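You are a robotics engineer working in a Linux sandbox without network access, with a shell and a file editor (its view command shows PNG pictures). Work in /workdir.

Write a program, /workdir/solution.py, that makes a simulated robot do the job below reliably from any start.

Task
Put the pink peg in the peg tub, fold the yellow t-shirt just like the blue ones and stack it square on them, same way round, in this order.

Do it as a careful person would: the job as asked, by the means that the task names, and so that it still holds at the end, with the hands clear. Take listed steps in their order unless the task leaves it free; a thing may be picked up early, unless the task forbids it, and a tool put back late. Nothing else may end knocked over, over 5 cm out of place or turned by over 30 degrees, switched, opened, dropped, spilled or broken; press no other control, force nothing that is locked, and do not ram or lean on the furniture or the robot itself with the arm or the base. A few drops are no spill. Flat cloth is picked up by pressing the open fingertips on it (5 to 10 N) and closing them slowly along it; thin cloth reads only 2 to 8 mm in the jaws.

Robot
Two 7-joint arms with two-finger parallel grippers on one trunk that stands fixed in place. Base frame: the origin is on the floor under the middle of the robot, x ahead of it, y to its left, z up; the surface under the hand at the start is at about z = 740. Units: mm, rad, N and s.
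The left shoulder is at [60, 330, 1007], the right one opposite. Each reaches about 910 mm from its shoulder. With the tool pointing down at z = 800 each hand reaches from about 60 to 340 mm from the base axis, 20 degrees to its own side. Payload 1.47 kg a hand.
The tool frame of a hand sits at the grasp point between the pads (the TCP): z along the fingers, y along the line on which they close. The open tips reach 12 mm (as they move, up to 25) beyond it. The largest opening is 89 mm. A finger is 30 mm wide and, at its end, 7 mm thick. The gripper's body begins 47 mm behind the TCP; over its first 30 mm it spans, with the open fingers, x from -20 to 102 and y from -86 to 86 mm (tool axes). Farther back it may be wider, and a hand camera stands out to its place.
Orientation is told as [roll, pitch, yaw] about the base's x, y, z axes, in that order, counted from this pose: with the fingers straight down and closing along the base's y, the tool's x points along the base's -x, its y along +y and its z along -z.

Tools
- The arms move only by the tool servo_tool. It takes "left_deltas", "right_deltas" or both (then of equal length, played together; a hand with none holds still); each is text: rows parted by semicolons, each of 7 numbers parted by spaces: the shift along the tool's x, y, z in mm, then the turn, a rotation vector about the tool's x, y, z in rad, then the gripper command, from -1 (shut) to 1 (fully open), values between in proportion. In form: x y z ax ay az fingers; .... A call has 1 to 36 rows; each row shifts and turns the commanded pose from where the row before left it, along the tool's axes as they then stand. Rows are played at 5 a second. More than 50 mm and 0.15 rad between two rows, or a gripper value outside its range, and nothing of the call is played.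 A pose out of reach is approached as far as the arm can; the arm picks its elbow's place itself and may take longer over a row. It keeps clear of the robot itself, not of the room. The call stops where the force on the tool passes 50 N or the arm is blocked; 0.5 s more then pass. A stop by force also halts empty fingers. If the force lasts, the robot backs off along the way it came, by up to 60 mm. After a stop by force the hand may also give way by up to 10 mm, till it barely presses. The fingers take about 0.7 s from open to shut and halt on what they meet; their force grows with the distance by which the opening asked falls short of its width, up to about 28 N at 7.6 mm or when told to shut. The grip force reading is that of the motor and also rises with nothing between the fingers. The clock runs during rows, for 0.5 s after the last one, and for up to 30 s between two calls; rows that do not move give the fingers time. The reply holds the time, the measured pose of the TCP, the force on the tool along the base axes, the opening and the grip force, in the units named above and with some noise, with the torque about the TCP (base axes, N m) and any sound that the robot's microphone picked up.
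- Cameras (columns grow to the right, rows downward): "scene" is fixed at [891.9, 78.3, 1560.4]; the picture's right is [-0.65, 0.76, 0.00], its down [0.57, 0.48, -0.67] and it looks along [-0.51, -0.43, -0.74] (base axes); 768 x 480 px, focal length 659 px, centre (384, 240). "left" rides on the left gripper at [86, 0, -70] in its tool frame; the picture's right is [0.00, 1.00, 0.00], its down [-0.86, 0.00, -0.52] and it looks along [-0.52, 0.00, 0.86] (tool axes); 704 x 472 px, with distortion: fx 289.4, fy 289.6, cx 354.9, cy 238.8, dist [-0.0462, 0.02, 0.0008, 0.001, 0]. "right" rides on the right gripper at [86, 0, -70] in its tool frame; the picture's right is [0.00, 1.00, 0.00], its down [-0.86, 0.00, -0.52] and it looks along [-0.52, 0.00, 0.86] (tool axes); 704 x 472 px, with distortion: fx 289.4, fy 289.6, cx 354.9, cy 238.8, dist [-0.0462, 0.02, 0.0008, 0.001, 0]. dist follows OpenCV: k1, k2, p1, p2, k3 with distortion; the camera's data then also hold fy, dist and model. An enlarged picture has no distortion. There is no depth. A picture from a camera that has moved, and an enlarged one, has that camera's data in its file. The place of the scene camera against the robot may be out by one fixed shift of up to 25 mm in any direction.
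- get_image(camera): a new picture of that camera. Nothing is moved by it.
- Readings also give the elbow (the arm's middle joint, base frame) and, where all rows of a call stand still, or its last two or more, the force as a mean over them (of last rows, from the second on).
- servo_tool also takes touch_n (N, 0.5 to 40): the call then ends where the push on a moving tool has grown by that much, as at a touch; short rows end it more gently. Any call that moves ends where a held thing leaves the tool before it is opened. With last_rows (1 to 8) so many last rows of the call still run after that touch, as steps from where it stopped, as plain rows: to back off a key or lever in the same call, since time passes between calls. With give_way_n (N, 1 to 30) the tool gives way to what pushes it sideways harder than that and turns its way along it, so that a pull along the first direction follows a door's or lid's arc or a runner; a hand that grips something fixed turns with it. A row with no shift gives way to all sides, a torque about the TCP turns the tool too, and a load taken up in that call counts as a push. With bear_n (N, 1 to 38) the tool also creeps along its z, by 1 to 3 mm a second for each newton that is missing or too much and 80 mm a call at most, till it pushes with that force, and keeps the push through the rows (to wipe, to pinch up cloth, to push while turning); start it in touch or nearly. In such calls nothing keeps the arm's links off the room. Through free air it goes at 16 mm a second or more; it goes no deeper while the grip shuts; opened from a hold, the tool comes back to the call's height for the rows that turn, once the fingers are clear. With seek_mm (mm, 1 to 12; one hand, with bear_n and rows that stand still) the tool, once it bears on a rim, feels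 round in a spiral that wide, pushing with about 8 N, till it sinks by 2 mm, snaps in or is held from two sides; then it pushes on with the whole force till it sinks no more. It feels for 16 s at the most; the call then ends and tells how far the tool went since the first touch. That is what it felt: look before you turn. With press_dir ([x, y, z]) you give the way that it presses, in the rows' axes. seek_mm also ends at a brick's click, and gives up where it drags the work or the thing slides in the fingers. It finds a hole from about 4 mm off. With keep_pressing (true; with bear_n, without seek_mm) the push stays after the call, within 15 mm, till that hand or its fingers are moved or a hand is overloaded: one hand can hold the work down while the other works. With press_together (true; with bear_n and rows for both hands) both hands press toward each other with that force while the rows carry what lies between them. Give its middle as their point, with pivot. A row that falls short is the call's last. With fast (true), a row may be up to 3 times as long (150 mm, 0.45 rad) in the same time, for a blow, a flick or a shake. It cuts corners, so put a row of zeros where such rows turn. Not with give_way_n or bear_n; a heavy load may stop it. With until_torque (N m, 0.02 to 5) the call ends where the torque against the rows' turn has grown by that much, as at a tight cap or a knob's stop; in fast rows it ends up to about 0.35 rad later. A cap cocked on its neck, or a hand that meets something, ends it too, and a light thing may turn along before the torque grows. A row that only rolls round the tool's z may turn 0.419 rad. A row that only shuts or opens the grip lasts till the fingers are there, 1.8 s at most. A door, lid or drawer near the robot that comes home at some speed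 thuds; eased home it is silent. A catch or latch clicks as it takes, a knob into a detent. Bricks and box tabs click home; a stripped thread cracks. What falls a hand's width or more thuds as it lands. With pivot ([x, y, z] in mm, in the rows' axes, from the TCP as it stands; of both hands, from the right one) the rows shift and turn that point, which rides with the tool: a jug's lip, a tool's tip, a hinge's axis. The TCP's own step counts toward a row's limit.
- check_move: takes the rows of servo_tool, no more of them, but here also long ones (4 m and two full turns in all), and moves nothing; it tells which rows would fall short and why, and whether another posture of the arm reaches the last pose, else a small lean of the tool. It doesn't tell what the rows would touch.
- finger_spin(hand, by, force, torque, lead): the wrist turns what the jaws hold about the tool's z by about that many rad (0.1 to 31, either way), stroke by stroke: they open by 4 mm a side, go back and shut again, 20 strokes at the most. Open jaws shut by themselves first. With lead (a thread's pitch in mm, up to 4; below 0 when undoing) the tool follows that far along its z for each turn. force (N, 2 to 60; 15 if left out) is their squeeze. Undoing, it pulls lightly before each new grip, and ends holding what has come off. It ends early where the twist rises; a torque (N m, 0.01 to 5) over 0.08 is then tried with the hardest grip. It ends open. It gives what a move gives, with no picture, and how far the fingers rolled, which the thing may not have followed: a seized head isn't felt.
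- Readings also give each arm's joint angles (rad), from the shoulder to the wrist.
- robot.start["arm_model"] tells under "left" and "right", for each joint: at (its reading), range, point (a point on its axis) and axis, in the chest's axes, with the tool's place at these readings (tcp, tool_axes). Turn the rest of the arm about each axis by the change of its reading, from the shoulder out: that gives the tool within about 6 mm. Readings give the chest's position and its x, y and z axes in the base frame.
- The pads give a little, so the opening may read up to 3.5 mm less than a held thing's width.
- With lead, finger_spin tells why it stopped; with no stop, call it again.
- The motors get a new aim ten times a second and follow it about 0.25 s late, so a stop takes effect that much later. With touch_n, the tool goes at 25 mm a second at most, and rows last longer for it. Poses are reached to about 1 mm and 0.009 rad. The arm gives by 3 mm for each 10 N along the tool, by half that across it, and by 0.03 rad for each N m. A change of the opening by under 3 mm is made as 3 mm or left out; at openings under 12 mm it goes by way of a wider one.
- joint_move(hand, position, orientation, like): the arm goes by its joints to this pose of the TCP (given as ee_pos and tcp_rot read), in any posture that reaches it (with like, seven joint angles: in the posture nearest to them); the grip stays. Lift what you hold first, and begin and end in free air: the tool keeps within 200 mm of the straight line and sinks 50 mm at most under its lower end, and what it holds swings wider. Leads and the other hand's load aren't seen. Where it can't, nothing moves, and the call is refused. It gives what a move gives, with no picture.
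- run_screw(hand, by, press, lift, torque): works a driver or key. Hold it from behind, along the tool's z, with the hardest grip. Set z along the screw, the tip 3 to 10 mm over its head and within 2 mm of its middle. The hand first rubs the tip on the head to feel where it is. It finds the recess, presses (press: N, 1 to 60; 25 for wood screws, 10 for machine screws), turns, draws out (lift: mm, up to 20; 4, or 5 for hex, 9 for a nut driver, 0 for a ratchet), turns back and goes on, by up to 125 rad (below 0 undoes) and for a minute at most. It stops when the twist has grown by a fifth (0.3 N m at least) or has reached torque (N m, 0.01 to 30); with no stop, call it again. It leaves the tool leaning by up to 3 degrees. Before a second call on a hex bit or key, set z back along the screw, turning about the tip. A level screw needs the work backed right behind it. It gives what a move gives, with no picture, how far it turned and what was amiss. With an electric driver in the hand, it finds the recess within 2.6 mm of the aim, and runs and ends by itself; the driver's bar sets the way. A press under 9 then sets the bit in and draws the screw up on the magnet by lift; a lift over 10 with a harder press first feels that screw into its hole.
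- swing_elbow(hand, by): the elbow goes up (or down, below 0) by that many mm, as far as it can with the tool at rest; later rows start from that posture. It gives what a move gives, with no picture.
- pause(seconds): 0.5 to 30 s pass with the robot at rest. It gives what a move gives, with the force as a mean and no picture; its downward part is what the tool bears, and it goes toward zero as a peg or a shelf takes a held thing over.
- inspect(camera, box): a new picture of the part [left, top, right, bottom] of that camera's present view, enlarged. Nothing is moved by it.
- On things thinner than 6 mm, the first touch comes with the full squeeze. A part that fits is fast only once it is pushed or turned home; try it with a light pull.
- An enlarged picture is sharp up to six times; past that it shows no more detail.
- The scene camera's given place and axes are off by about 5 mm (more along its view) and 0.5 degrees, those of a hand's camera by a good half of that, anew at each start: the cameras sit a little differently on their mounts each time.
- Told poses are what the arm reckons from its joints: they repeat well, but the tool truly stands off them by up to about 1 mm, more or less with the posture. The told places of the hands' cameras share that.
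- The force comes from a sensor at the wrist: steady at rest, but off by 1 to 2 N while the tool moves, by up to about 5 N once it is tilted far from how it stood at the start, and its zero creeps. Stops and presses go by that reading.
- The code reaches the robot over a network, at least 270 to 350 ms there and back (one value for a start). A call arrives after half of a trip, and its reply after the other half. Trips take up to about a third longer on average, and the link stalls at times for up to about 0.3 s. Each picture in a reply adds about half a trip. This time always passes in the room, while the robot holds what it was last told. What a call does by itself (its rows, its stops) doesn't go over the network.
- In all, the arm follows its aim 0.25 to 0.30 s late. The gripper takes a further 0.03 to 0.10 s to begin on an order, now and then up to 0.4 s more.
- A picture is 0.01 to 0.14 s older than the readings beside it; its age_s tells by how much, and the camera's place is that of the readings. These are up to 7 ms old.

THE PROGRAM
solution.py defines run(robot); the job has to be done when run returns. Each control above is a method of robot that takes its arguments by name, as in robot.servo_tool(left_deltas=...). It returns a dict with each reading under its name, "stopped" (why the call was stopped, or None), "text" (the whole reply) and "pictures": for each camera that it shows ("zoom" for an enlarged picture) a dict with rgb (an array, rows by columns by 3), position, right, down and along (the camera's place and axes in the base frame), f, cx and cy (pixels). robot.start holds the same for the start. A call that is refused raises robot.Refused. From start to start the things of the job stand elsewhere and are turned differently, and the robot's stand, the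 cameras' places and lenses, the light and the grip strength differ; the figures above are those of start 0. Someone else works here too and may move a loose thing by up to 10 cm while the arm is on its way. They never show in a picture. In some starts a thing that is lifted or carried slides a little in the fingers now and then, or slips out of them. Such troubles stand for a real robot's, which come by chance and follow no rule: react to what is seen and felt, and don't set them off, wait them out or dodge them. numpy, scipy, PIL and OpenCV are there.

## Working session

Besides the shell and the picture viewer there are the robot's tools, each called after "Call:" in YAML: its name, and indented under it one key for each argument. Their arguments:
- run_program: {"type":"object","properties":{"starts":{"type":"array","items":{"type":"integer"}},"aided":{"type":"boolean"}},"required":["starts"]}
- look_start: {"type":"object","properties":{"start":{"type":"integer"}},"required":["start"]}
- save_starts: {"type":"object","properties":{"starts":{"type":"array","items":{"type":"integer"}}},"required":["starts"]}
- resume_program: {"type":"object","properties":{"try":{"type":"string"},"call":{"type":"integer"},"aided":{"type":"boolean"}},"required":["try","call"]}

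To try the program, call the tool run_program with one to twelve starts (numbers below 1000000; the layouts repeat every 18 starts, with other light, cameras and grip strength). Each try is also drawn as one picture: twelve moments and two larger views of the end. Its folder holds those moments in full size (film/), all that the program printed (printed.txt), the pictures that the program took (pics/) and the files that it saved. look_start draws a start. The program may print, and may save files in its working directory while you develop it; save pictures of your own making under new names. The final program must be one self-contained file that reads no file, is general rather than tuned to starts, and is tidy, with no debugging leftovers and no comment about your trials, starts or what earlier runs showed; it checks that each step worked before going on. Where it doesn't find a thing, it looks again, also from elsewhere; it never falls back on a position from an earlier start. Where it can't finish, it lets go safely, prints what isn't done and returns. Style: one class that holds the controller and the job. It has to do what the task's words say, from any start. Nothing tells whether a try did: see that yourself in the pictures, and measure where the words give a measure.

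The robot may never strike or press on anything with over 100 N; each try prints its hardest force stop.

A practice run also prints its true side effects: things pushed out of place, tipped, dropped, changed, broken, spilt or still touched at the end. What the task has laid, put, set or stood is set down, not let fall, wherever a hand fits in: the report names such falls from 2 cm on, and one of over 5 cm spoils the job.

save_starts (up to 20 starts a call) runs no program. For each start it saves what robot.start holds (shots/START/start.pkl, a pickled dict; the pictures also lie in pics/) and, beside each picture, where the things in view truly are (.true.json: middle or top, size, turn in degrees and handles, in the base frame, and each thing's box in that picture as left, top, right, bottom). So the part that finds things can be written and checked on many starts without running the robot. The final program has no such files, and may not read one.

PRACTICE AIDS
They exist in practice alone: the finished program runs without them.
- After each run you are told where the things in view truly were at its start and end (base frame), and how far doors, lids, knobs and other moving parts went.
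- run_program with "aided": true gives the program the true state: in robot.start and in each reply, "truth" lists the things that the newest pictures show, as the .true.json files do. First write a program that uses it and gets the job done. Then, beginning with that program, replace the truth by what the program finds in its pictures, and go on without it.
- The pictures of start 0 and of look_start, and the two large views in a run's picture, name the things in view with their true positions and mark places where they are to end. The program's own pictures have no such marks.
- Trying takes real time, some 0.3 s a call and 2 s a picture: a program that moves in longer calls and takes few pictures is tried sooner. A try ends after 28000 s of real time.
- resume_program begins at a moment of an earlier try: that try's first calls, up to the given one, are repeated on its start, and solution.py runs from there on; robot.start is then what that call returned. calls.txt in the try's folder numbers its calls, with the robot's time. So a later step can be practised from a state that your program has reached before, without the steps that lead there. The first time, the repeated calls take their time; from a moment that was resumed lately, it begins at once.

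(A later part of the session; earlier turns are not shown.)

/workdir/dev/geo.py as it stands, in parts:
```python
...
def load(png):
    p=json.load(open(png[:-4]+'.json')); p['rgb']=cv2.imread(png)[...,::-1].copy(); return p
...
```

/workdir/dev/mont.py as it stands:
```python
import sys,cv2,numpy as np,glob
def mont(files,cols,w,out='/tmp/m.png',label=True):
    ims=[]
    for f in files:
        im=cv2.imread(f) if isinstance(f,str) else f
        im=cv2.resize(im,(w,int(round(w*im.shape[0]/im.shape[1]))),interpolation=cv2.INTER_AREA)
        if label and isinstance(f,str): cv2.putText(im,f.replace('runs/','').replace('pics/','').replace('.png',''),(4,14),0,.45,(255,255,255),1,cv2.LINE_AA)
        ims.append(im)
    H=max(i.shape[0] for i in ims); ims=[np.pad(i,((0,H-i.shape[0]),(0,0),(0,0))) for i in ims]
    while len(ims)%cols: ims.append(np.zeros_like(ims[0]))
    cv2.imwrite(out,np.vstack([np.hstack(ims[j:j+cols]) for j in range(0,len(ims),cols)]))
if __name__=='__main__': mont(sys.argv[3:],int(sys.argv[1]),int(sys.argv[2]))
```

```bash
cd /workdir; d=$(ls -d runs/* | tail -1); echo $d; cat $d/log.txt | cut -c1-300; tail -1 $d/calls.txt; python3 dev/mont.py 3 640 $(ls $d/pics/*scene.png | tail -2) $d/a_z.png
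```

```text
runs/010_start12
#1 joint_move real 2 t 111.4 [ 536   82 1200] f[-0.2 -0.1 -0.2] w88.8 j[0.3 0.1 0.2 0.6] [ 520 -480 1000] f[0.  0.  0.1] w39.9 j[-0.2  0.  -0.1 -0.3] 
#2 joint_move real 3 t 114.3 [ 520  479 1000] f[-0.1 -0.1 -0.1] w88.8 j[-0.1  0.  -0.2 -0.3] [ 520 -480 1000] f[-0.2 -0.2 -0.1] w39.9 j[-0.2  0.  -0.1 -0.3] 
#3 servo_tool real 9 t 118.4 [428 175 776] f[0. 0. 0.] w33.6 j[0.1 0.2 0.2 1.5] [433  -5 776] f[ 0.2  0.4 -0.2] w33.9 j[0.4 0.4 0.4 2. ] 
#4 servo_tool real 22 t 121.0 [428 174 767] f[-0.7 -0.6  7.7] w2.4 j[0.2 0.2 0.2 1.5] [434  -4 767] f[-0.7 -0.4  7.3] w3.3 j[0.4 0.4 0.3 2. ] 
#5 servo_tool real 47 t 125.2 [ 602  177 1214] f[-0.1 -0.7 -0.4] w2.4 j[0.1 0.3 0.2 1.4] [ 599   -6 1215] f[ 0.3  1.  -0.7] w3.3 j[0.3 0.4 0.3 1.7] 
  pic scene None [[659.0, 197.0, 806.0], [665.0, -35.0, 809.0], [571.0, -57.0, 1067.0], [546.0, 184.0, 1086.0]] [577.0, 80.0, 1202.0] 0.15 1209.0
#7 servo_tool real 75 t 130.6 [376 176 774] f[-0.1 -0.5 -0.1] w2.4 j[0.2 0.  0.3 1.5] [374  -5 775] f[0.3 1.1 0.3] w3.3 j[0.4 0.3 0.4 2. ] 
  pic scene None [[766.0, 202.0, 749.0], [751.0, -51.0, 751.0], [488.0, -90.0, 741.0], [457.0, 241.0, 741.0]] [348.0, 79.0, 762.0] 0.8 775.0
#9 servo_tool real 86 t 133.4 [369 176 900] f[-0.5  0.1 -0.3] w34.5 j[ 0.2 -0.3  0.3  1.4] [370  -6 900] f[ 0.1  0.4 -0.2] w33.9 j[0.3 0.  0.5 1.9] 
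#10 joint_move real 88 t 137.0 [370 176 900] f[ 0.1  0.1 -0.3] w34.5 j[ 0.2 -0.3  0.3  1.4] [ 520 -480 1000] f[ 0.2  0.5 -0.3] w33.9 j[-0.2  0.  -0.1 -0.3] 
#11 servo_tool real 90 t 139.8 [ 566   85 1200] f[-0.1 -0.2  0. ] w88.8 j[0.3 0.2 0.3 0.5] [ 520 -480 1000] f[-0.1  0.1 -0.2] w33.9 j[-0.2  0.  -0.1 -0.3] 
  pic left None [[766.0, 202.0, 749.0], [751.0, -51.0, 751.0], [488.0, -90.0, 742.0], [457.0, 241.0, 741.0]] [342.0, 78.0, 745.0] 0.81 775.0
56 140.8 s inspect
```

View /tmp/m.png

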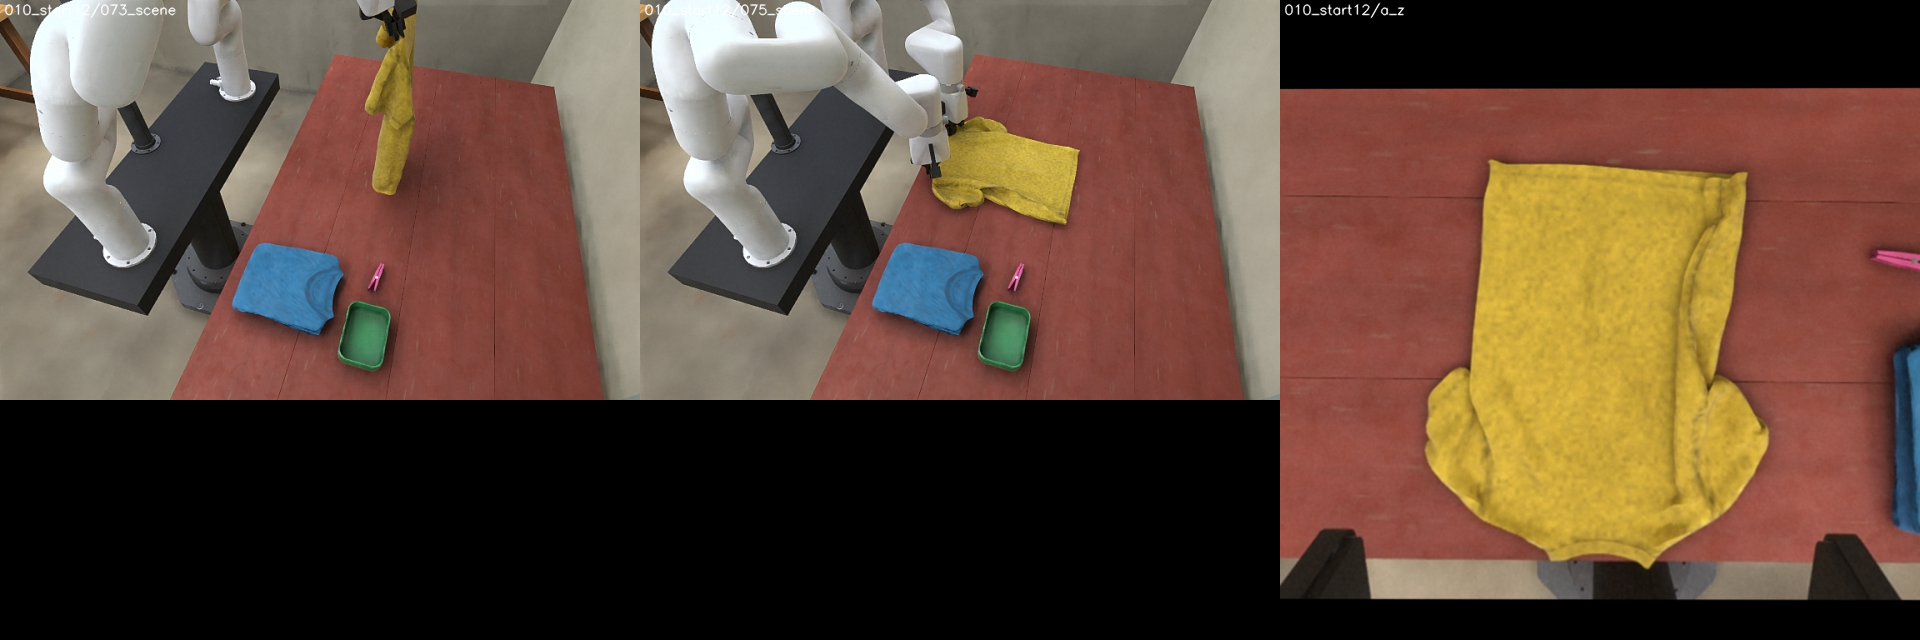

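```bash
cd /workdir; ls; ls runs; cat dev/lib.py; cat dev/geo.py; cat dev/mont.py; cat solution.py
```

```text
dev
pics
runs
shots
solution.py
start0
002_start0
003_start0
003_start1
003_start12
003_start3
004_start12
005_start12
006_start12
007_start12
008_start12
009_start12
010_start12
import time, os, re, json, numpy as np, cv2
from scipy.spatial.transform import Rotation as Rot
from geo import *
R0=np.diag([-1.,1,-1]); PI=np.pi
HANDS=('left','right')
SH={'left':np.array([60,330,1007.]),'right':np.array([60,-330,1007.])}
def rot(q):
    return Rot.from_rotvec([q[5],-q[4],0]).as_matrix()@Rot.from_rotvec([0,0,q[3]]).as_matrix()@R0
def unit(v): v=np.asarray(v,float); return v/(np.linalg.norm(v)+1e-9)
def azim(h,p): return np.arctan2(p[1]-SH[h][1],p[0]-SH[h][0])
def stretch(h,q):
    z=rot(q)[:,2]; v=np.array(q[:3])-247*z-SH[h]; a=v@z; b=np.linalg.norm(v-a*z)
    return np.hypot(a,b-76)
def P(h,x,y,z,yaw=PI,lean=None):
    """pose; leans away from the shoulder as little as the reach asks"""
    if lean is not None: return np.array([x,y,z,yaw,*lean],float)
    d=unit([x-SH[h][0],y-SH[h][1]])
    for t in np.arange(0,1.5,0.02):
        q=np.array([x,y,z,yaw,*(d*t)])
        if stretch(h,q)<630: break
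    return q
class Ctl:
    def __init__(s,robot):
        s.robot=robot; s.r=robot.start; s.t0=time.time()
        s.start=int(re.search(r'start(\d+)',os.getcwd()).group(1))
        s.grip={h:(89 if s.r[h+'_grip_width']>80 else 0 if s.r[h+'_finger_force']>5 else s.r[h+'_grip_width']) for h in HANDS}
        s.f=open('log.txt','w'); s.n=0; s.truth=s.r.get('truth')
    def log(s,*a,**k): print(*a,file=s.f,flush=True)
    def call(s,name,**k):
        r=getattr(s.robot,name)(**k); s.n+=1
        if 'left_ee_pos' in r: s.r=r
        if r.get('truth'): s.truth=r['truth']
        if 'left_ee_pos' in r:
            odd=[l for l in r['text'].split('\n') if not re.match(r'(time|left_|right_|chest|left joints|right joints)',l)]
            s.log('#%d %s real %.0f t %.1f'%(s.n,name,time.time()-s.t0,r['time']),*['%s f%s w%.1f j%s'%(np.round(r[h+'_ee_pos']).astype(int),np.round(r[h+'_contact_force'],1),r[h+'_grip_width'],np.round(r[h+'_joint angles'],1)[[0,1,2,6]]) for h in HANDS],[re.sub('out of reach, approached as far as the arm can|the force on the tool changed.*','',o)[:150] for o in odd] or '',flush=True)
        return r
    def shirt(s): return [t for t in s.truth if t['name'].startswith('yellow')][0]
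    def pose(s,h):
        R=Rot.from_euler('xyz',s.r[h+'_tcp_rot']).as_matrix()@R0; z=R[:,2]; p=s.r[h+'_ee_pos']
        l=unit(z[:2])*np.arccos(np.clip(-z[2],-1,1))
        Y=Rot.from_rotvec([l[1],-l[0],0]).as_matrix().T@R@R0; yaw=np.arctan2(Y[1,0],Y[0,0])
        j7=s.r[h+'_joint angles'][6]; ref=azim(h,p)+PI+(j7 if h=='left' else -j7)
        yaw+=2*PI*np.round((ref-yaw)/2/PI)
        return np.array([*p,yaw,*l])
    def move(s,*steps,**opt):
        """steps: dicts with left/right pose, gl/gr opening, step (mm a row), n (rows)"""
        hs=[h for h in HANDS if any(h in k or 'g'+h[0] in k for k in steps)]
        cur={h:s.pose(h) for h in hs}; rows={h:[] for h in hs}; fast=opt.get('fast')
        for k in steps:
            tg={h:np.array(k.get(h,cur[h]),float) for h in hs}; g={h:k.get('g'+h[0],s.grip[h]) for h in hs}
            n=k.get('n',1)
            for h in hs:
                d=tg[h]-cur[h]
                n=max(n,int(np.ceil(np.linalg.norm(d[:3])/k.get('step',49))),int(np.ceil(np.hypot(abs(d[3])+0.3*np.linalg.norm(d[4:]),np.linalg.norm(d[4:]))/(0.42 if fast else 0.14))))
            for h in hs:
                a=cur[h]
                for i in range(1,n+1):
                    b=cur[h]+(tg[h]-cur[h])*i/n; Ra=rot(a); w=s.grip[h]+(g[h]-s.grip[h])*i/n if k.get('ramp') else g[h]
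                    rows[h].append(' '.join('%.4f'%v for v in [*(Ra.T@(b-a)[:3]),*Rot.from_matrix(Ra.T@rot(b)).as_rotvec(),np.clip(2*w/89-1,-1,1)])); a=b
                cur[h]=tg[h]; s.grip[h]=g[h]
        N=len(rows[hs[0]])
        for i in range(0,N,36):
            r=s.call('servo_tool',**{h+'_deltas':'; '.join(rows[h][i:i+36]) for h in hs},**opt)
            if r['stopped']: break
        return r
    def pic(s,cam,name=None):
        r=s.call('get_image',camera=cam); p=r['pictures'][cam]
        if s.truth and any(t['name'].startswith('yellow') for t in s.truth):
            t=s.shirt(); s.log('  pic',cam,name,t['own_corners'],t['neck'],t['lies_open'],t['top_z'],flush=True)
        if name: cv2.imwrite(name+'.png',p['rgb'][...,::-1])
        return p
    def zoom(s,cam,box): return s.call('inspect',camera=cam,box=box)['pictures']['zoom']
    def viewpose(s,h,x,y):
        return P(h,x-64,y,1200,PI,(0.27,0))
    def park(s,h): return P(h,520,480 if h=='left' else -480,1000,PI)

    def look(s,h,x,y,name):
        o='right' if h=='left' else 'left'
        q=s.viewpose(h,x,y)
        if stretch(h,q)>640: q=P(h,x-100,y,1180,PI)
        s.move({h:q,o:s.park(o),'g'+h[0]:89})
        p=s.pic(h); cv2.imwrite(name+'.png',ortho(p,744,250,950,y-350,y+350,1)); 
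        cv2.imwrite(name+'_z.png',ortho(s.zoom(h,[160,20,550,320]),744,250,950,y-350,y+350,0.7))
        return p
    def pinchpose(s,h,xy,ang,z=744,free=0.5):
        """tips at xy, closing along ang; returns pose"""
        best=None; az=azim(h,xy)
        for da in np.arange(-1.5,1.51,0.1):
            yaw=ang+da-PI/2; yaw=az+PI/2+(yaw-az-PI/2)%PI
            for t in np.arange(0,0.9,0.05):
                q=np.array([0,0,0,yaw,-t*np.cos(yaw),-t*np.sin(yaw)]); R=rot(q)
                q[:3]=np.array([*xy,z])-24.3*R[:,2]+min(1,t*8)*10*R[:,0]
                if stretch(h,q+[0,0,70,0,0,0])<632:
                    cost=free*da*da+t*t+0.3*t
                    if best is None or cost<best[0]: best=cost,q
                    break
        return None if best is None else best[1]
    def pinch(s,g,w=40,z=744,force=7,pre=()):
        q={h:s.pinchpose(h,*v[:2],z=z) for h,v in g.items()}
        for h,v in g.items():
            if len(v)>2: q[h][3]=v[2]
        pass; up=np.array([0,0,1,0,0,0.])
        op={'g'+h[0]:w for h in q}
        s.move(*pre,{**{h:q[h]+70*up for h in q},**op},{h:q[h]+25*up for h in q},{**{h:q[h]+6*up for h in q},'n':2})
        s.move({'n':3,**op},{**{'g'+h[0]:0 for h in q},'n':1},bear_n=force)
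        return {h:s.pose(h) for h in q}
    def pair(s,c,phi,w,z,yaws,lean=None):
        """phi: direction the pair faces (0: left hand at +y)"""
        d=np.array([-np.sin(phi),np.cos(phi)])*w/2; c=np.array(c,float)
        return {h:P(h,*(c+sg*d),z,yaws[h],lean) for h,sg in (('left',1),('right',-1))}

    def home(s,h,q=None):
        q=s.park(h) if q is None else q; az=azim(h,q); sg=-1 if h=='left' else 1
        return s.call('joint_move',hand=h,position=list(map(float,q[:3])),orientation=list(map(float,Rot.from_matrix(rot(q)@R0).as_euler('xyz'))),like=[sg*az,0.2,0,1.6,0,1.3,-sg*(q[3]-az-PI)])
    def arc(s,q,moves,n=6,end=12,hs=1.0):
        """moves: hand -> xy shift; half-ellipse over"""
        out=[]
        for a in np.linspace(0,1,n+1)[1:]:
            k={}
            for h,d in moves.items():
                d=np.array(d,float); r=np.linalg.norm(d)/2
                k[h]=q[h]+[*(d*(0.5*a+0.5*(1-np.cos(PI*a))/2)),hs*r*np.sin(PI*a)*0.9+end*a,0,0,0]
            out.append(k)
        return out
import numpy as np, cv2, pickle, json
def project(p, P):
    P=np.asarray(P,float); d=P-np.array(p['position'])
    z=d@np.array(p['along']); z=np.where(z>1,z,np.nan)
    x=d@np.array(p['right'])/z; y=d@np.array(p['down'])/z
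    if p.get('dist') is not None:
        k1,k2,p1,p2,k3=p['dist']; r2=x*x+y*y; r2=np.where(r2<3,r2,np.nan)
        g=1+k1*r2+k2*r2*r2+k3*r2**3
        x,y=x*g+2*p1*x*y+p2*(r2+2*x*x), y*g+p1*(r2+2*y*y)+2*p2*x*y
    return np.stack([p['cx']+p['f']*x, p['cy']+p.get('fy',p['f'])*y],-1)
def ortho(p,z=740,x0=200,x1=1300,y0=-1100,y1=1200,s=2):
    xs=np.arange(x1,x0,-s); ys=np.arange(y1,y0,-s)
    X,Y=np.meshgrid(xs,ys,indexing='ij')
    uv=np.nan_to_num(project(p,np.stack([X,Y,np.full(X.shape,z)],-1)),nan=-10).astype(np.float32)
    return cv2.remap(np.ascontiguousarray(p['rgb'][...,::-1]),uv[...,0],uv[...,1],cv2.INTER_LINEAR)
def load(png):
    p=json.load(open(png[:-4]+'.json')); p['rgb']=cv2.imread(png)[...,::-1].copy(); return p
def grid(p,x0,x1,y0,y1,z=744,s=0.7,step=50):
    im=ortho(p,z,x0,x1,y0,y1,s).copy(); ov=im.copy()
    for y in range(int(np.ceil(y0/step))*step,int(y1),step):
        c=int((y1-y)/s); cv2.line(ov,(c,0),(c,im.shape[0]),(255,255,255),1); cv2.putText(im,str(y),(c+2,12),0,.4,(255,255,255))
    for x in range(int(np.ceil(x0/step))*step,int(x1),step):
        c=int((x1-x)/s); cv2.line(ov,(0,c),(im.shape[1],c),(255,255,255),1); cv2.putText(im,str(x),(0,c-2),0,.4,(255,255,255))
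    return cv2.addWeighted(im,.75,ov,.25,0)
import sys,cv2,numpy as np,glob
def mont(files,cols,w,out='/tmp/m.png',label=True):
    ims=[]
    for f in files:
        im=cv2.imread(f) if isinstance(f,str) else f
        im=cv2.resize(im,(w,int(round(w*im.shape[0]/im.shape[1]))),interpolation=cv2.INTER_AREA)
        if label and isinstance(f,str): cv2.putText(im,f.replace('runs/','').replace('pics/','').replace('.png',''),(4,14),0,.45,(255,255,255),1,cv2.LINE_AA)
        ims.append(im)
    H=max(i.shape[0] for i in ims); ims=[np.pad(i,((0,H-i.shape[0]),(0,0),(0,0))) for i in ims]
    while len(ims)%cols: ims.append(np.zeros_like(ims[0]))
    cv2.imwrite(out,np.vstack([np.hstack(ims[j:j+cols]) for j in range(0,len(ims),cols)]))
if __name__=='__main__': mont(sys.argv[3:],int(sys.argv[1]),int(sys.argv[2]))
import sys; sys.path.insert(0,'/workdir/dev')
from lib import *
L,R='left','right'
up=np.array([0,0,1,0,0,0.])
def run(robot):
    c=Ctl(robot); c.home(R); c.home(L)
    yaws={L:1.5*PI-0.5,R:0.5*PI+0.5}
    q=c.pinch({L:((428,176),0,yaws[L]),R:((430,-6),0,yaws[R])},w=34,pre=[{L:P(L,450,220,900,yaws[L]),R:P(R,450,-50,900,yaws[R])}])
    yc=85; w=182
    F=lambda x,z,**k:{**c.pair((x,yc),0,w,z,yaws),'step':45,**k}
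    c.move(F(520,950),F(600,1220))
    c.pic('scene')
    c.move(F(810,1190),F(430,820),F(375,774))
    c.pic('scene')
    c.move({'gl':34,'gr':34},F(370,900,step=49))
    c.home(R); c.look(L,630,yc,'a')
```

View /workdir/start0/pics/000_scene.png

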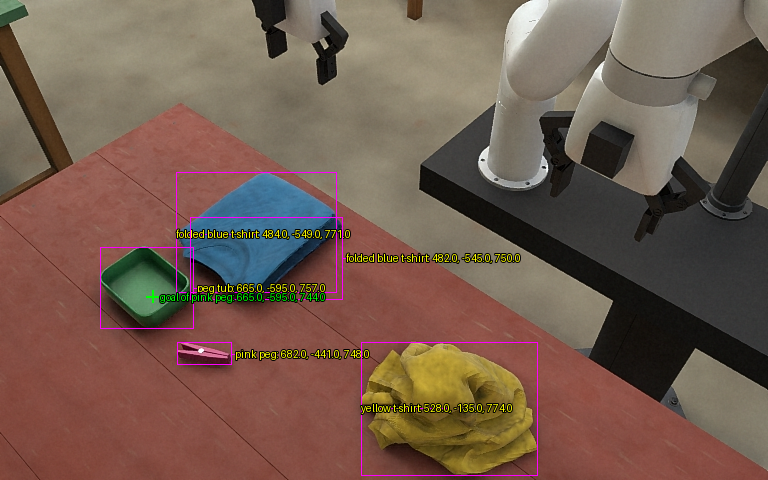

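```bash
cd /workdir; for d in runs/*; do echo $d $(ls $d | tr '\n' ' '); done; cat runs/006_start12/log.txt | cut -c1-260; cat shots/12/pics/000_scene.true.json
```

```text
runs/002_start0 calls.txt film film.png pics printed.txt solution.py
runs/003_start0 calls.txt film film.png pics printed.txt solution.py
runs/003_start1 calls.txt film film.png pics printed.txt solution.py
runs/003_start12 calls.txt film film.png pics printed.txt solution.py
runs/003_start3 calls.txt film film.png pics printed.txt solution.py
runs/004_start12 a.png a_z.png calls.txt film film.png log.txt pics printed.txt solution.py
runs/005_start12 a.png a_z.png calls.txt film film.png log.txt pics printed.txt solution.py
runs/006_start12 a.png a_z.png calls.txt film film.png log.txt pics printed.txt solution.py
runs/007_start12 a.png a_z.png b.png b_z.png calls.txt film film.png log.txt pics printed.txt solution.py
runs/008_start12 b.png b_z.png c.png c_z.png calls.txt film film.png log.txt pics printed.txt solution.py
runs/009_start12 a.png a_z.png calls.txt film film.png log.txt pics printed.txt solution.py
runs/010_start12 a.png a_z.png calls.txt film film.png log.txt pics printed.txt solution.py
#1 servo_tool real 10 t 82.1 [623 210 776] f[-0.1  0.1 -0.1] w39.6 j[0.1 0.6 0.1 0.3] [618 -48 774] f[0.1 0.1 0.2] w39.6 j[0.4 0.8 0.1 0.5] 
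#2 servo_tool real 64 t 90.4 [624 208 768] f[-0.9 -2.1  6.8] w8.1 j[0.1 0.6 0.1 0.3] [620 -47 768] f[-0.4  0.6  6.2] w5.1 j[0.4 0.8 0.1 0.5] 
#3 servo_tool real 89 t 94.3 [ 422  209 1211] f[-0.1 -1.2 -0.6] w3.9 j[ 0.1 -0.2  0.2  0.3] [ 423  -46 1211] f[ 0.1  1.2 -0.3] w5.1 j[0.5 0.1 0.2 0.7] 
#4 servo_tool real 97 t 95.9 [ 421  213 1212] f[-0.1 -2.5 -0.2] w3.9 j[ 0.1 -0.2  0.2  0.3] [ 423  -51 1211] f[ 0.1  3.  -0.2] w5.1 j[0.5 0.1 0.2 0.7] ['stopped in row 3 (left hand): the force on the tool changed by as much as was asked; the c']
  pic scene None [[438.0, 222.0, 1182.0], [433.0, -51.0, 1177.0], [352.0, -25.0, 905.0], [360.0, 255.0, 914.0]] [388.0, 86.0, 841.0] 0.18 1216.0
#6 servo_tool real 131 t 101.3 [775 216 774] f[-0.2 -2.7  0.2] w3.9 j[0.1 1.1 0.1 0.2] [774 -50 772] f[0.1 3.  0.1] w5.1 j[0.3 1.1 0.1 0.4] 
  pic scene None [[794.0, 224.0, 745.0], [792.0, -47.0, 742.0], [479.0, -22.0, 761.0], [464.0, 273.0, 741.0]] [405.0, 77.0, 742.0] 0.83 777.0
#8 servo_tool real 147 t 104.8 [760 212 898] f[-0.4 -0.1  0.1] w39.9 j[0.1 0.9 0.1 0.2] [760 -51 899] f[0.2 0.2 0.1] w39.9 j[0.3 0.9 0.1 0.4] 
#9 servo_tool real 151 t 108.1 [ 537   82 1200] f[-0.3 -0.1  0.2] w88.8 j[0.3 0.1 0.2 0.6] [ 521 -480 1001] f[ 0.1  0.  -0.1] w39.9 j[-0.2  0.  -0.1 -0.3] 
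  pic left None [[796.0, 233.0, 742.0], [799.0, -43.0, 741.0], [479.0, -22.0, 762.0], [464.0, 273.0, 741.0]] [405.0, 77.0, 742.0] 0.85 773.0
{"time_s": 0.0, "things": [{"name": "pink peg", "centre": [665.0, -254.0, 748.0], "size": [74.0, 18.0, 16.0], "yaw": 80.0, "tilt": 0, "foot_top_z": [740.0, 756.0], "box": [441, 315, 461, 352]}, {"name": "tee peg tub", "top": [665.0, -395.0, 744.0], "size": [119.0, 84.0], "yaw": -90.0}, {"name": "yellow t-shirt", "centre": [575.0, 43.0, 774.0], "corners": [[607.0, -61.0, 749.0], [678.0, 60.0, 742.0], [465.0, 109.0, 745.0], [468.0, 20.0, 753.0]], "top_z": 860.0, "own_corners": [[511.0, 17.0, 742.0], [563.0, 38.0, 741.0], [637.0, -33.0, 741.0], [489.0, 96.0, 745.0]], "lies_open": 0.21, "neck": [661.0, 73.0, 742.0], "box": [391, 170, 484, 250]}, {"name": "folded blue t-shirt", "centre": [483.0, -333.0, 771.0], "size": [189.0, 229.0, 21.0], "yaw": -89.0, "tilt": 0, "foot_top_z": [761.0, 782.0], "box": [279, 292, 412, 402]}, {"name": "folded blue t-shirt", "centre": [481.0, -330.0, 750.0], "size": [189.0, 229.0, 21.0], "yaw": -91.0, "tilt": 0, "foot_top_z": [738.0, 762.0], "box": [279, 333, 410, 404]}]}
```

```bash
cd /workdir; python3 dev/mont.py 4 450 runs/004_start12/a.png runs/005_start12/a.png runs/006_start12/a.png runs/007_start12/b.png runs/008_start12/b.png runs/008_start12/c.png runs/009_start12/a.png runs/010_start12/a.png; for i in 003_start12 004_start12 005_start12 006_start12 007_start12 008_start12 009_start12; do echo "=== $i"; cat runs/$i/solution.py | tail -n +3; done
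```

```text
=== 003_start12
def run(robot):
    c=Ctl(robot); t=c.shirt(); cen=np.array(t['centre']); oc=np.array(t['own_corners'])
    L,R='left','right'
    if c.start==0:
        c.move({L:P(L,450,200,790)})
        for w in (89,60,40,20,0):
            c.move({L:P(L,450,200,772),'gl':w,'n':3})
            c.move({L:P(L,450,200,740),'step':3},touch_n=4)
            c.call('pause',seconds=0.5)
        c.move({L:P(L,450,200,950)})
    g={L:oc[3][:2]+22*unit((cen-oc[3])[:2]),R:oc[2][:2]+22*unit((cen-oc[2])[:2])}
    c.move({L:P(L,*(g[L]+[0,40]),950),R:P(R,*(g[R]-[0,40]),950),'gl':40,'gr':40})
    for h in HANDS:
        sg=1 if h==L else -1
        c.move({h:P(h,*g[h],850)},{h:P(h,*g[h],778)})
        c.move({h:P(h,*g[h],750),'step':4},touch_n=5)
        c.move({'g'+h[0]:0,'n':4,'ramp':1},bear_n=7)
        c.move({h:P(h,*(g[h]+[0,sg*40]),850)})
        c.pic(h)
    yc=max(100,cen[1]) if c.start else 0
    for w in (380,440,480,520,560,600):
        r=c.move({L:P(L,520,yc+w/2,1230,PI,(0.7,0)),R:P(R,520,yc-w/2,1230,PI,(0.7,0))})
        if r['stopped'] or abs(r['left_contact_force'][1]-r['right_contact_force'][1])>5: break
    c.pic('scene'); c.pic('left')
    w-=20
    c.move({L:P(L,740,yc+w/2,1200,PI,(0.7,0)),R:P(R,740,yc-w/2,1200,PI,(0.7,0))},
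           {L:P(L,420,yc+w/2,800,PI,(0,0)),R:P(R,420,yc-w/2,800,PI,(0,0)),'step':35},
           {L:P(L,400,yc+w/2,770,PI,(0,0)),R:P(R,400,yc-w/2,770,PI,(0,0))},{'gl':50,'gr':50},
           {L:P(L,400,yc+w/2,900,PI,(0,0)),R:P(R,400,yc-w/2,900,PI,(0,0))})
    c.move({L:c.viewpose(L,620,yc),R:c.park(R),'gl':89})
    c.pic(L); c.zoom(L,[180,30,530,300]); c.pic('scene')
=== 004_start12
L,R='left','right'
def run(robot):
    c=Ctl(robot)
    a=np.array([478,255.]); b=np.array([615,135.]); ang=np.arctan2(*(a-b)[::-1])
    q=c.pinch({L:(a,ang),R:(b,ang)},pre=[{L:P(L,450,300,1000),R:P(R,520,0,1000)}])
    yaws={L:PI,R:PI}; yc=100; w=200
    c.move({h:q[h]+[0,0,100,0,0,0] for h in q},c.pair((500,yc),0,w,1230,yaws,(0.6,0)))
    c.move({**c.pair((500,yc),0,w+150,1230,yaws,(0.6,0)),'step':5},touch_n=2.5)
    w=c.pose(L)[1]-c.pose(R)[1]-4; yc=(c.pose(L)[1]+c.pose(R)[1])/2
    c.pic('scene')
    F=lambda x,z,l,**k:{**c.pair((x,yc),0,w,z,yaws,(l,0)),'step':149,**k}
    c.move(F(380,1200,0.5,n=4),{'n':2},F(680,1130,0.8,n=3),F(400,830,0.1,n=3),F(370,780,0.0,n=2),fast=True)
    c.pic('scene')
    c.move({'gl':40,'gr':40},F(370,900,0,step=49))
    c.look(L,600,yc,'a')
=== 005_start12
L,R='left','right'
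def run(robot):
    c=Ctl(robot)
    c.log(c.r['right_joint angles'],c.r['left_joint angles']); c.home(R); c.home(L)
    a=np.array([468,250.]); b=np.array([612,128.]); ang=np.arctan2(*(a-b)[::-1])
    q=c.pinch({L:(a,ang),R:(b,ang)},pre=[{L:P(L,450,300,1000),R:P(R,520,0,1000)}])
    yaws={L:PI,R:PI}; yc=100; w=200
    c.move({h:q[h]+[0,0,100,0,0,0] for h in q},c.pair((500,yc),0,w,1230,yaws,(0.6,0)))
    c.move({**c.pair((500,yc),0,w+150,1230,yaws,(0.6,0)),'step':5},touch_n=2.5)
    w=c.pose(L)[1]-c.pose(R)[1]-4; yc=(c.pose(L)[1]+c.pose(R)[1])/2
    c.pic('scene')
    F=lambda x,z,l,**k:{**c.pair((x,yc),0,w,z,yaws,(l,0)),'step':149,**k}
    c.move(F(380,1200,0.5,n=4),{'n':2},F(680,1130,0.8,n=3),F(400,830,0.1,n=3),F(370,780,0.0,n=2),fast=True)
    c.pic('scene')
    c.move({'gl':40,'gr':40},F(370,900,0,step=49))
    c.look(L,600,yc,'a')
=== 006_start12
L,R='left','right'
def run(robot):
    c=Ctl(robot)
    a=np.array([622,212.]); b=np.array([620,-48.])
    q=c.pinch({L:(a,PI/2),R:(b,PI/2)},pre=[{L:P(L,560,300,1000),R:P(R,560,-100,1000)}])
    yaws={L:PI,R:PI}; yc=82; w=255
    c.move(c.pair((560,yc),0,w,1000,yaws),c.pair((420,yc),0,w,1215,yaws))
    c.move({**c.pair((420,yc),0,w+100,1215,yaws),'step':5},touch_n=2.0)
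    w=c.pose(L)[1]-c.pose(R)[1]-4; yc=(c.pose(L)[1]+c.pose(R)[1])/2
    c.pic('scene')
    F=lambda x,z,**k:{**c.pair((x,yc),0,w,z,yaws),'step':40,**k}
    c.move(F(345,1180),F(720,810),F(775,772))
    c.pic('scene')
    c.move({'gl':40,'gr':40},F(760,900,step=49))
    c.look(L,600,yc,'a')
=== 007_start12
L,R='left','right'
up=np.array([0,0,1,0,0,0.])
def run(robot):
    c=Ctl(robot)
    q=c.pinch({L:((785,232),PI/2),R:((495,282),PI/2)},pre=[{L:P(L,700,330,1000),R:P(R,470,-50,1000)}])
    c.move({h:q[h]+25*up for h in q}); c.zoom(L,[255,200,455,400]); c.zoom(R,[255,200,455,400])
    c.move(*c.arc(q,{L:(0,-96),R:(15,-205)}))
    c.pic('scene')
    e={h:c.pose(h) for h in q}
    c.move({'gl':30,'gr':30},{h:e[h]+100*up for h in q},{R:P(R,480,-100,950)})
    c.look(L,660,88,'a')
    q=c.pinch({R:((785,-48),PI/2),L:((485,-72),PI/2)},pre=[{L:P(L,470,100,1000),R:P(R,700,-150,1000)}])
    c.move(*c.arc(q,{R:(0,82),L:(0,128)}))
    e={h:c.pose(h) for h in q}
    c.move({'gl':30,'gr':30},{h:e[h]+100*up for h in q},{R:P(R,650,-200,950)})
    c.look(L,660,88,'b')
=== 008_start12
L,R='left','right'
up=np.array([0,0,1,0,0,0.])
def run(robot):
    c=Ctl(robot); c.home(L)
    q=c.pinch({L:((790,-50),PI/2),R:((505,-22),PI/2)},w=34,force=5,pre=[{L:P(L,700,100,1000),R:P(R,500,-200,900)}])
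    c.move(*c.arc(q,{L:(0,86),R:(5,118)},hs=0.8))
    e={h:c.pose(h) for h in q}
    c.move({'gl':30,'gr':30},{h:e[h]+60*up for h in q},{R:P(R,500,-200,950),L:P(L,700,100,950)})
    c.look(L,660,88,'b')
    q=c.pinch({L:((800,150),0),R:((800,15),0)},pre=[{L:P(L,650,200,950),R:P(R,650,-100,950)}])
    c.pic('scene')
    c.move(*c.arc(q,{L:(-375,0),R:(-375,0)},n=10,hs=0.9,end=16))
    c.pic('scene')
    e={h:c.pose(h) for h in q}
    c.move({'gl':30,'gr':30},{h:e[h]+100*up for h in q})
    c.look(L,600,88,'c')
=== 009_start12
L,R='left','right'
up=np.array([0,0,1,0,0,0.])
def run(robot):
    c=Ctl(robot); c.home(R); c.home(L)
    xy=np.array([588,92.]); q=c.pinchpose(R,xy,0,z=744,free=50); c.log(q)
    c.move({R:q+100*up,'gr':60},{R:q+30*up})
    c.move({R:q-5*up,'step':5},touch_n=5)
    c.move({'gr':0,'n':1},bear_n=7)
    q=c.pose(R)
    c.move({R:q+[-60,0,130,0,0,0],'step':30},{R:q+[-90,0,290,0,0,0],'step':30})
    c.pic('scene'); c.pic(L)
    Q=lambda x,z:np.array([x,-333,z,q[3],0,0])
    c.move({R:Q(590,1060)},{R:Q(590,1020),'step':20})
    c.pic('scene')
    c.move({R:Q(420,850),'step':20},{R:Q(385,818),'step':15})
    c.pic('scene')
    c.move({'gr':40},{R:Q(380,920)})
    c.look(R,540,-333,'a'); c.pic('scene')
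```

View /tmp/m.png

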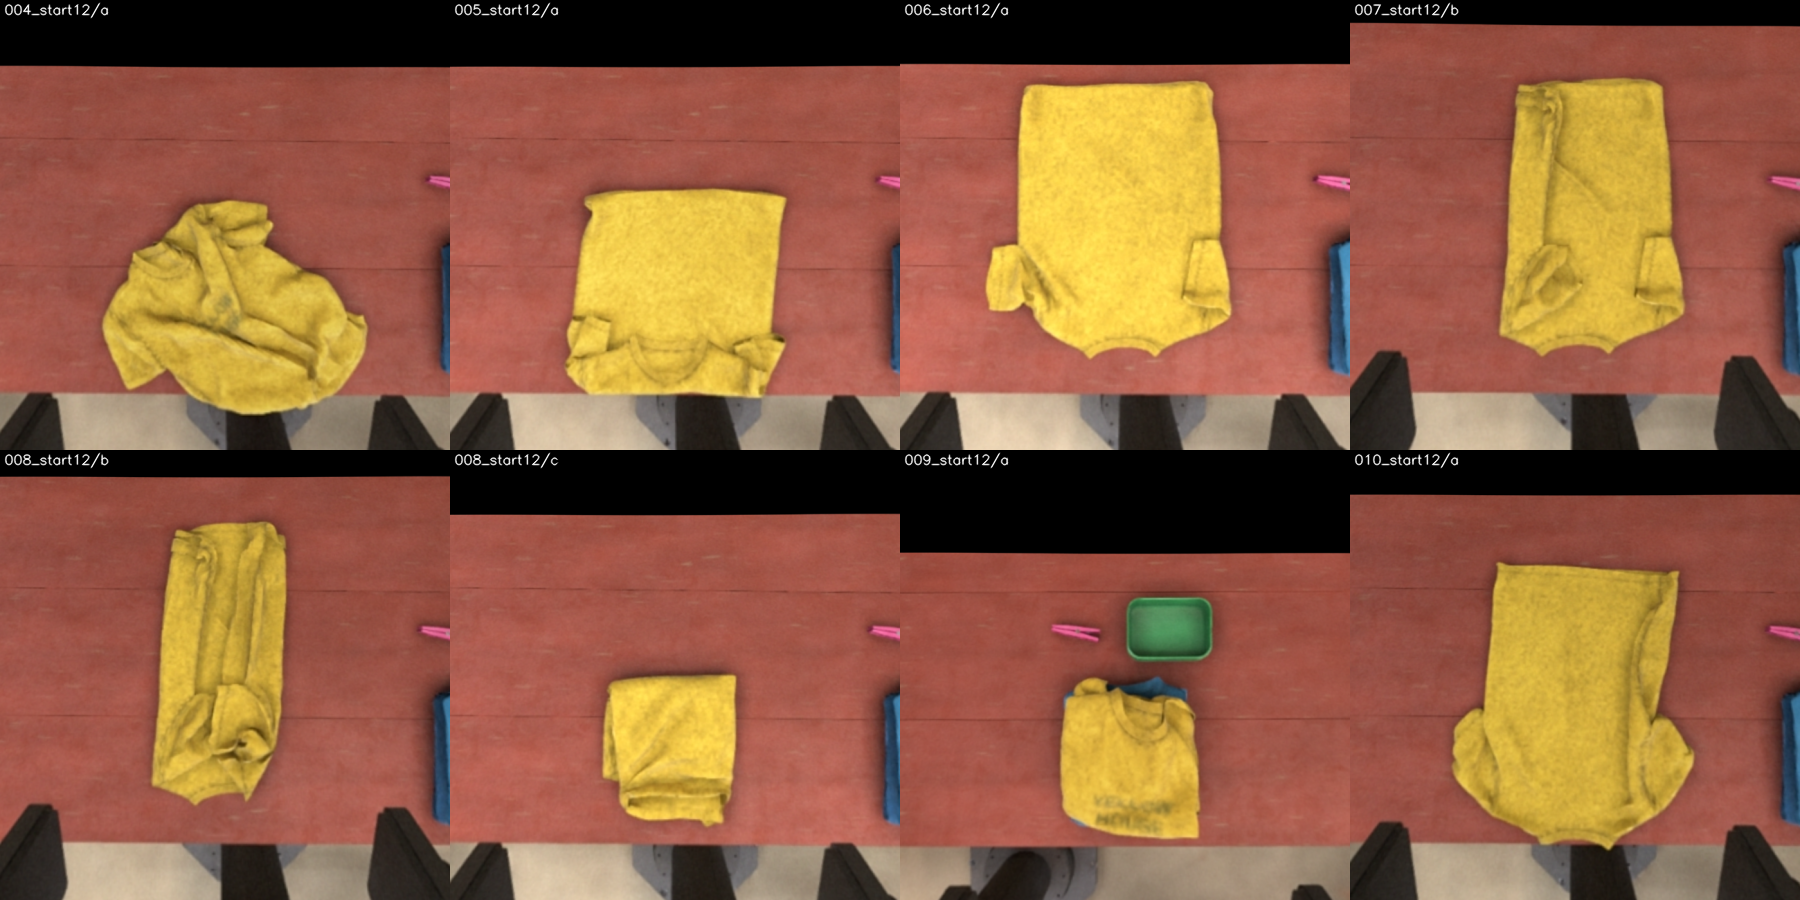

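```bash
cd /workdir; python3 - <<'E'
import cv2,numpy as np,json,glob
a=cv2.imread('runs/004_start12/a_z.png')[380:960,150:900]; b=cv2.imread('runs/005_start12/a_z.png')[380:960,150:900]
cv2.imwrite('/tmp/m.png',np.hstack([a,b]))
for s in range(18):
    T={}
    for f in glob.glob(f'shots/{s}/pics/*.true.json'):
        for t in json.load(open(f))['things']:
            T.setdefault(t['name'],t)
    print(s,'pile',T.get('folded blue t-shirt',{}).get('centre'),T.get('folded blue t-shirt',{}).get('yaw'),'tub',T.get('tee peg tub',{}).get('top'),T.get('tee peg tub',{}).get('yaw'),'peg',T.get('pink peg',{}).get('centre'),T.get('pink peg',{}).get('yaw'),'heap',T['yellow t-shirt']['centre'][:2],[c[:2] for c in T['yellow t-shirt']['own_corners']])
E
```

```text
0 pile [484.0, -549.0, 771.0] -88.0 tub [665.0, -595.0, 744.0] -90.0 peg [682.0, -441.0, 748.0] 118.0 heap [528.0, -135.0] [[465.0, -108.0], [516.0, -130.0], [518.0, -232.0], [505.0, -36.0]]
1 pile [483.0, -333.0, 771.0] -89.0 tub [665.0, -395.0, 744.0] -90.0 peg [572.0, -147.0, 748.0] -72.0 heap [597.0, 47.0] [[531.0, 65.0], [584.0, 50.0], [600.0, -51.0], [561.0, 142.0]]
2 pile [482.0, -333.0, 771.0] -89.0 tub [665.0, -395.0, 744.0] -90.0 peg [751.0, -253.0, 748.0] -169.0 heap [519.0, 163.0] [[451.0, 175.0], [506.0, 164.0], [530.0, 66.0], [475.0, 254.0]]
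3 pile [482.0, -207.0, 771.0] -89.0 tub [665.0, -295.0, 744.0] -90.0 peg [618.0, -19.0, 748.0] 106.0 heap [563.0, 171.0] [[501.0, 200.0], [551.0, 176.0], [549.0, 74.0], [544.0, 270.0]]
4 pile [483.0, -433.0, 771.0] -89.0 tub [665.0, -495.0, 744.0] -90.0 peg [590.0, -218.0, 748.0] 98.0 heap [573.0, -65.0] [[509.0, -39.0], [561.0, -61.0], [564.0, -163.0], [549.0, 33.0]]
5 pile [533.0, -183.0, 771.0] -89.0 tub [715.0, -245.0, 744.0] -90.0 peg [632.0, 1.0, 748.0] -107.0 heap [520.0, 200.0] [[452.0, 210.0], [507.0, 201.0], [534.0, 103.0], [474.0, 290.0]]
6 pile [533.0, -83.0, 771.0] -89.0 tub [715.0, -145.0, 744.0] -90.0 peg [740.0, 101.0, 748.0] 116.0 heap [580.0, 397.0] [[514.0, 415.0], [567.0, 400.0], [583.0, 299.0], [544.0, 492.0]]
7 pile [542.0, -285.0, 771.0] -87.0 tub [760.0, -252.0, 744.0] -54.0 peg [670.0, -84.0, 748.0] 117.0 heap [629.0, 201.0] [[561.0, 212.0], [616.0, 202.0], [641.0, 104.0], [584.0, 291.0]]
8 pile [583.0, -283.0, 771.0] -89.0 tub [765.0, -345.0, 744.0] -90.0 peg [695.0, -85.0, 748.0] -76.0 heap [658.0, 74.0] [[591.0, 88.0], [645.0, 76.0], [666.0, -24.0], [617.0, 166.0]]
9 pile None None tub [665.0, -295.0, 744.0] -90.0 peg [725.0, -152.0, 748.0] 47.0 heap [573.0, 137.0] [[506.0, 151.0], [560.0, 139.0], [581.0, 39.0], [532.0, 229.0]]
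10 pile [561.0, -300.0, 771.0] -78.0 tub [665.0, -495.0, 744.0] -90.0 peg [759.0, -321.0, 748.0] -96.0 heap [502.0, 63.0] [[434.0, 52.0], [489.0, 60.0], [545.0, -25.0], [430.0, 134.0]]
11 pile [483.0, -133.0, 771.0] -89.0 tub [665.0, -195.0, 744.0] -90.0 peg [748.0, 137.0, 748.0] 157.0 heap [462.0, 324.0] [[394.0, 317.0], [449.0, 322.0], [499.0, 233.0], [395.0, 399.0]]
12 pile [483.0, -333.0, 771.0] -89.0 tub [665.0, -395.0, 744.0] -90.0 peg [665.0, -254.0, 748.0] 80.0 heap [575.0, 43.0] [[511.0, 17.0], [563.0, 38.0], [637.0, -33.0], [489.0, 96.0]]
13 pile [486.0, -350.0, 771.0] -88.0 tub [701.0, -292.0, 744.0] 9.0 peg [535.0, -108.0, 748.0] 88.0 heap [477.0, 130.0] [[413.0, 102.0], [465.0, 123.0], [540.0, 55.0], [389.0, 181.0]]
14 pile [481.0, -224.0, 771.0] -89.0 tub [665.0, -295.0, 744.0] -90.0 peg [613.0, -46.0, 748.0] -112.0 heap [555.0, 164.0] [[491.0, 138.0], [543.0, 159.0], [616.0, 88.0], [469.0, 218.0]]
15 pile [531.0, 23.0, 771.0] -87.0 tub [715.0, -45.0, 744.0] -90.0 peg [755.0, 141.0, 748.0] 73.0 heap [642.0, 419.0] [[574.0, 410.0], [629.0, 417.0], [683.0, 330.0], [572.0, 492.0]]
16 pile [482.0, -34.0, 771.0] -87.0 tub [665.0, -95.0, 744.0] -90.0 peg [672.0, 144.0, 748.0] -125.0 heap [566.0, 385.0] [[497.0, 389.0], [553.0, 385.0], [588.0, 289.0], [512.0, 470.0]]
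17 pile [483.0, -33.0, 771.0] -89.0 tub [665.0, -95.0, 744.0] -90.0 peg [579.0, 237.0, 748.0] -91.0 heap [578.0, 397.0] [[512.0, 420.0], [565.0, 400.0], [572.0, 299.0], [549.0, 494.0]]
```

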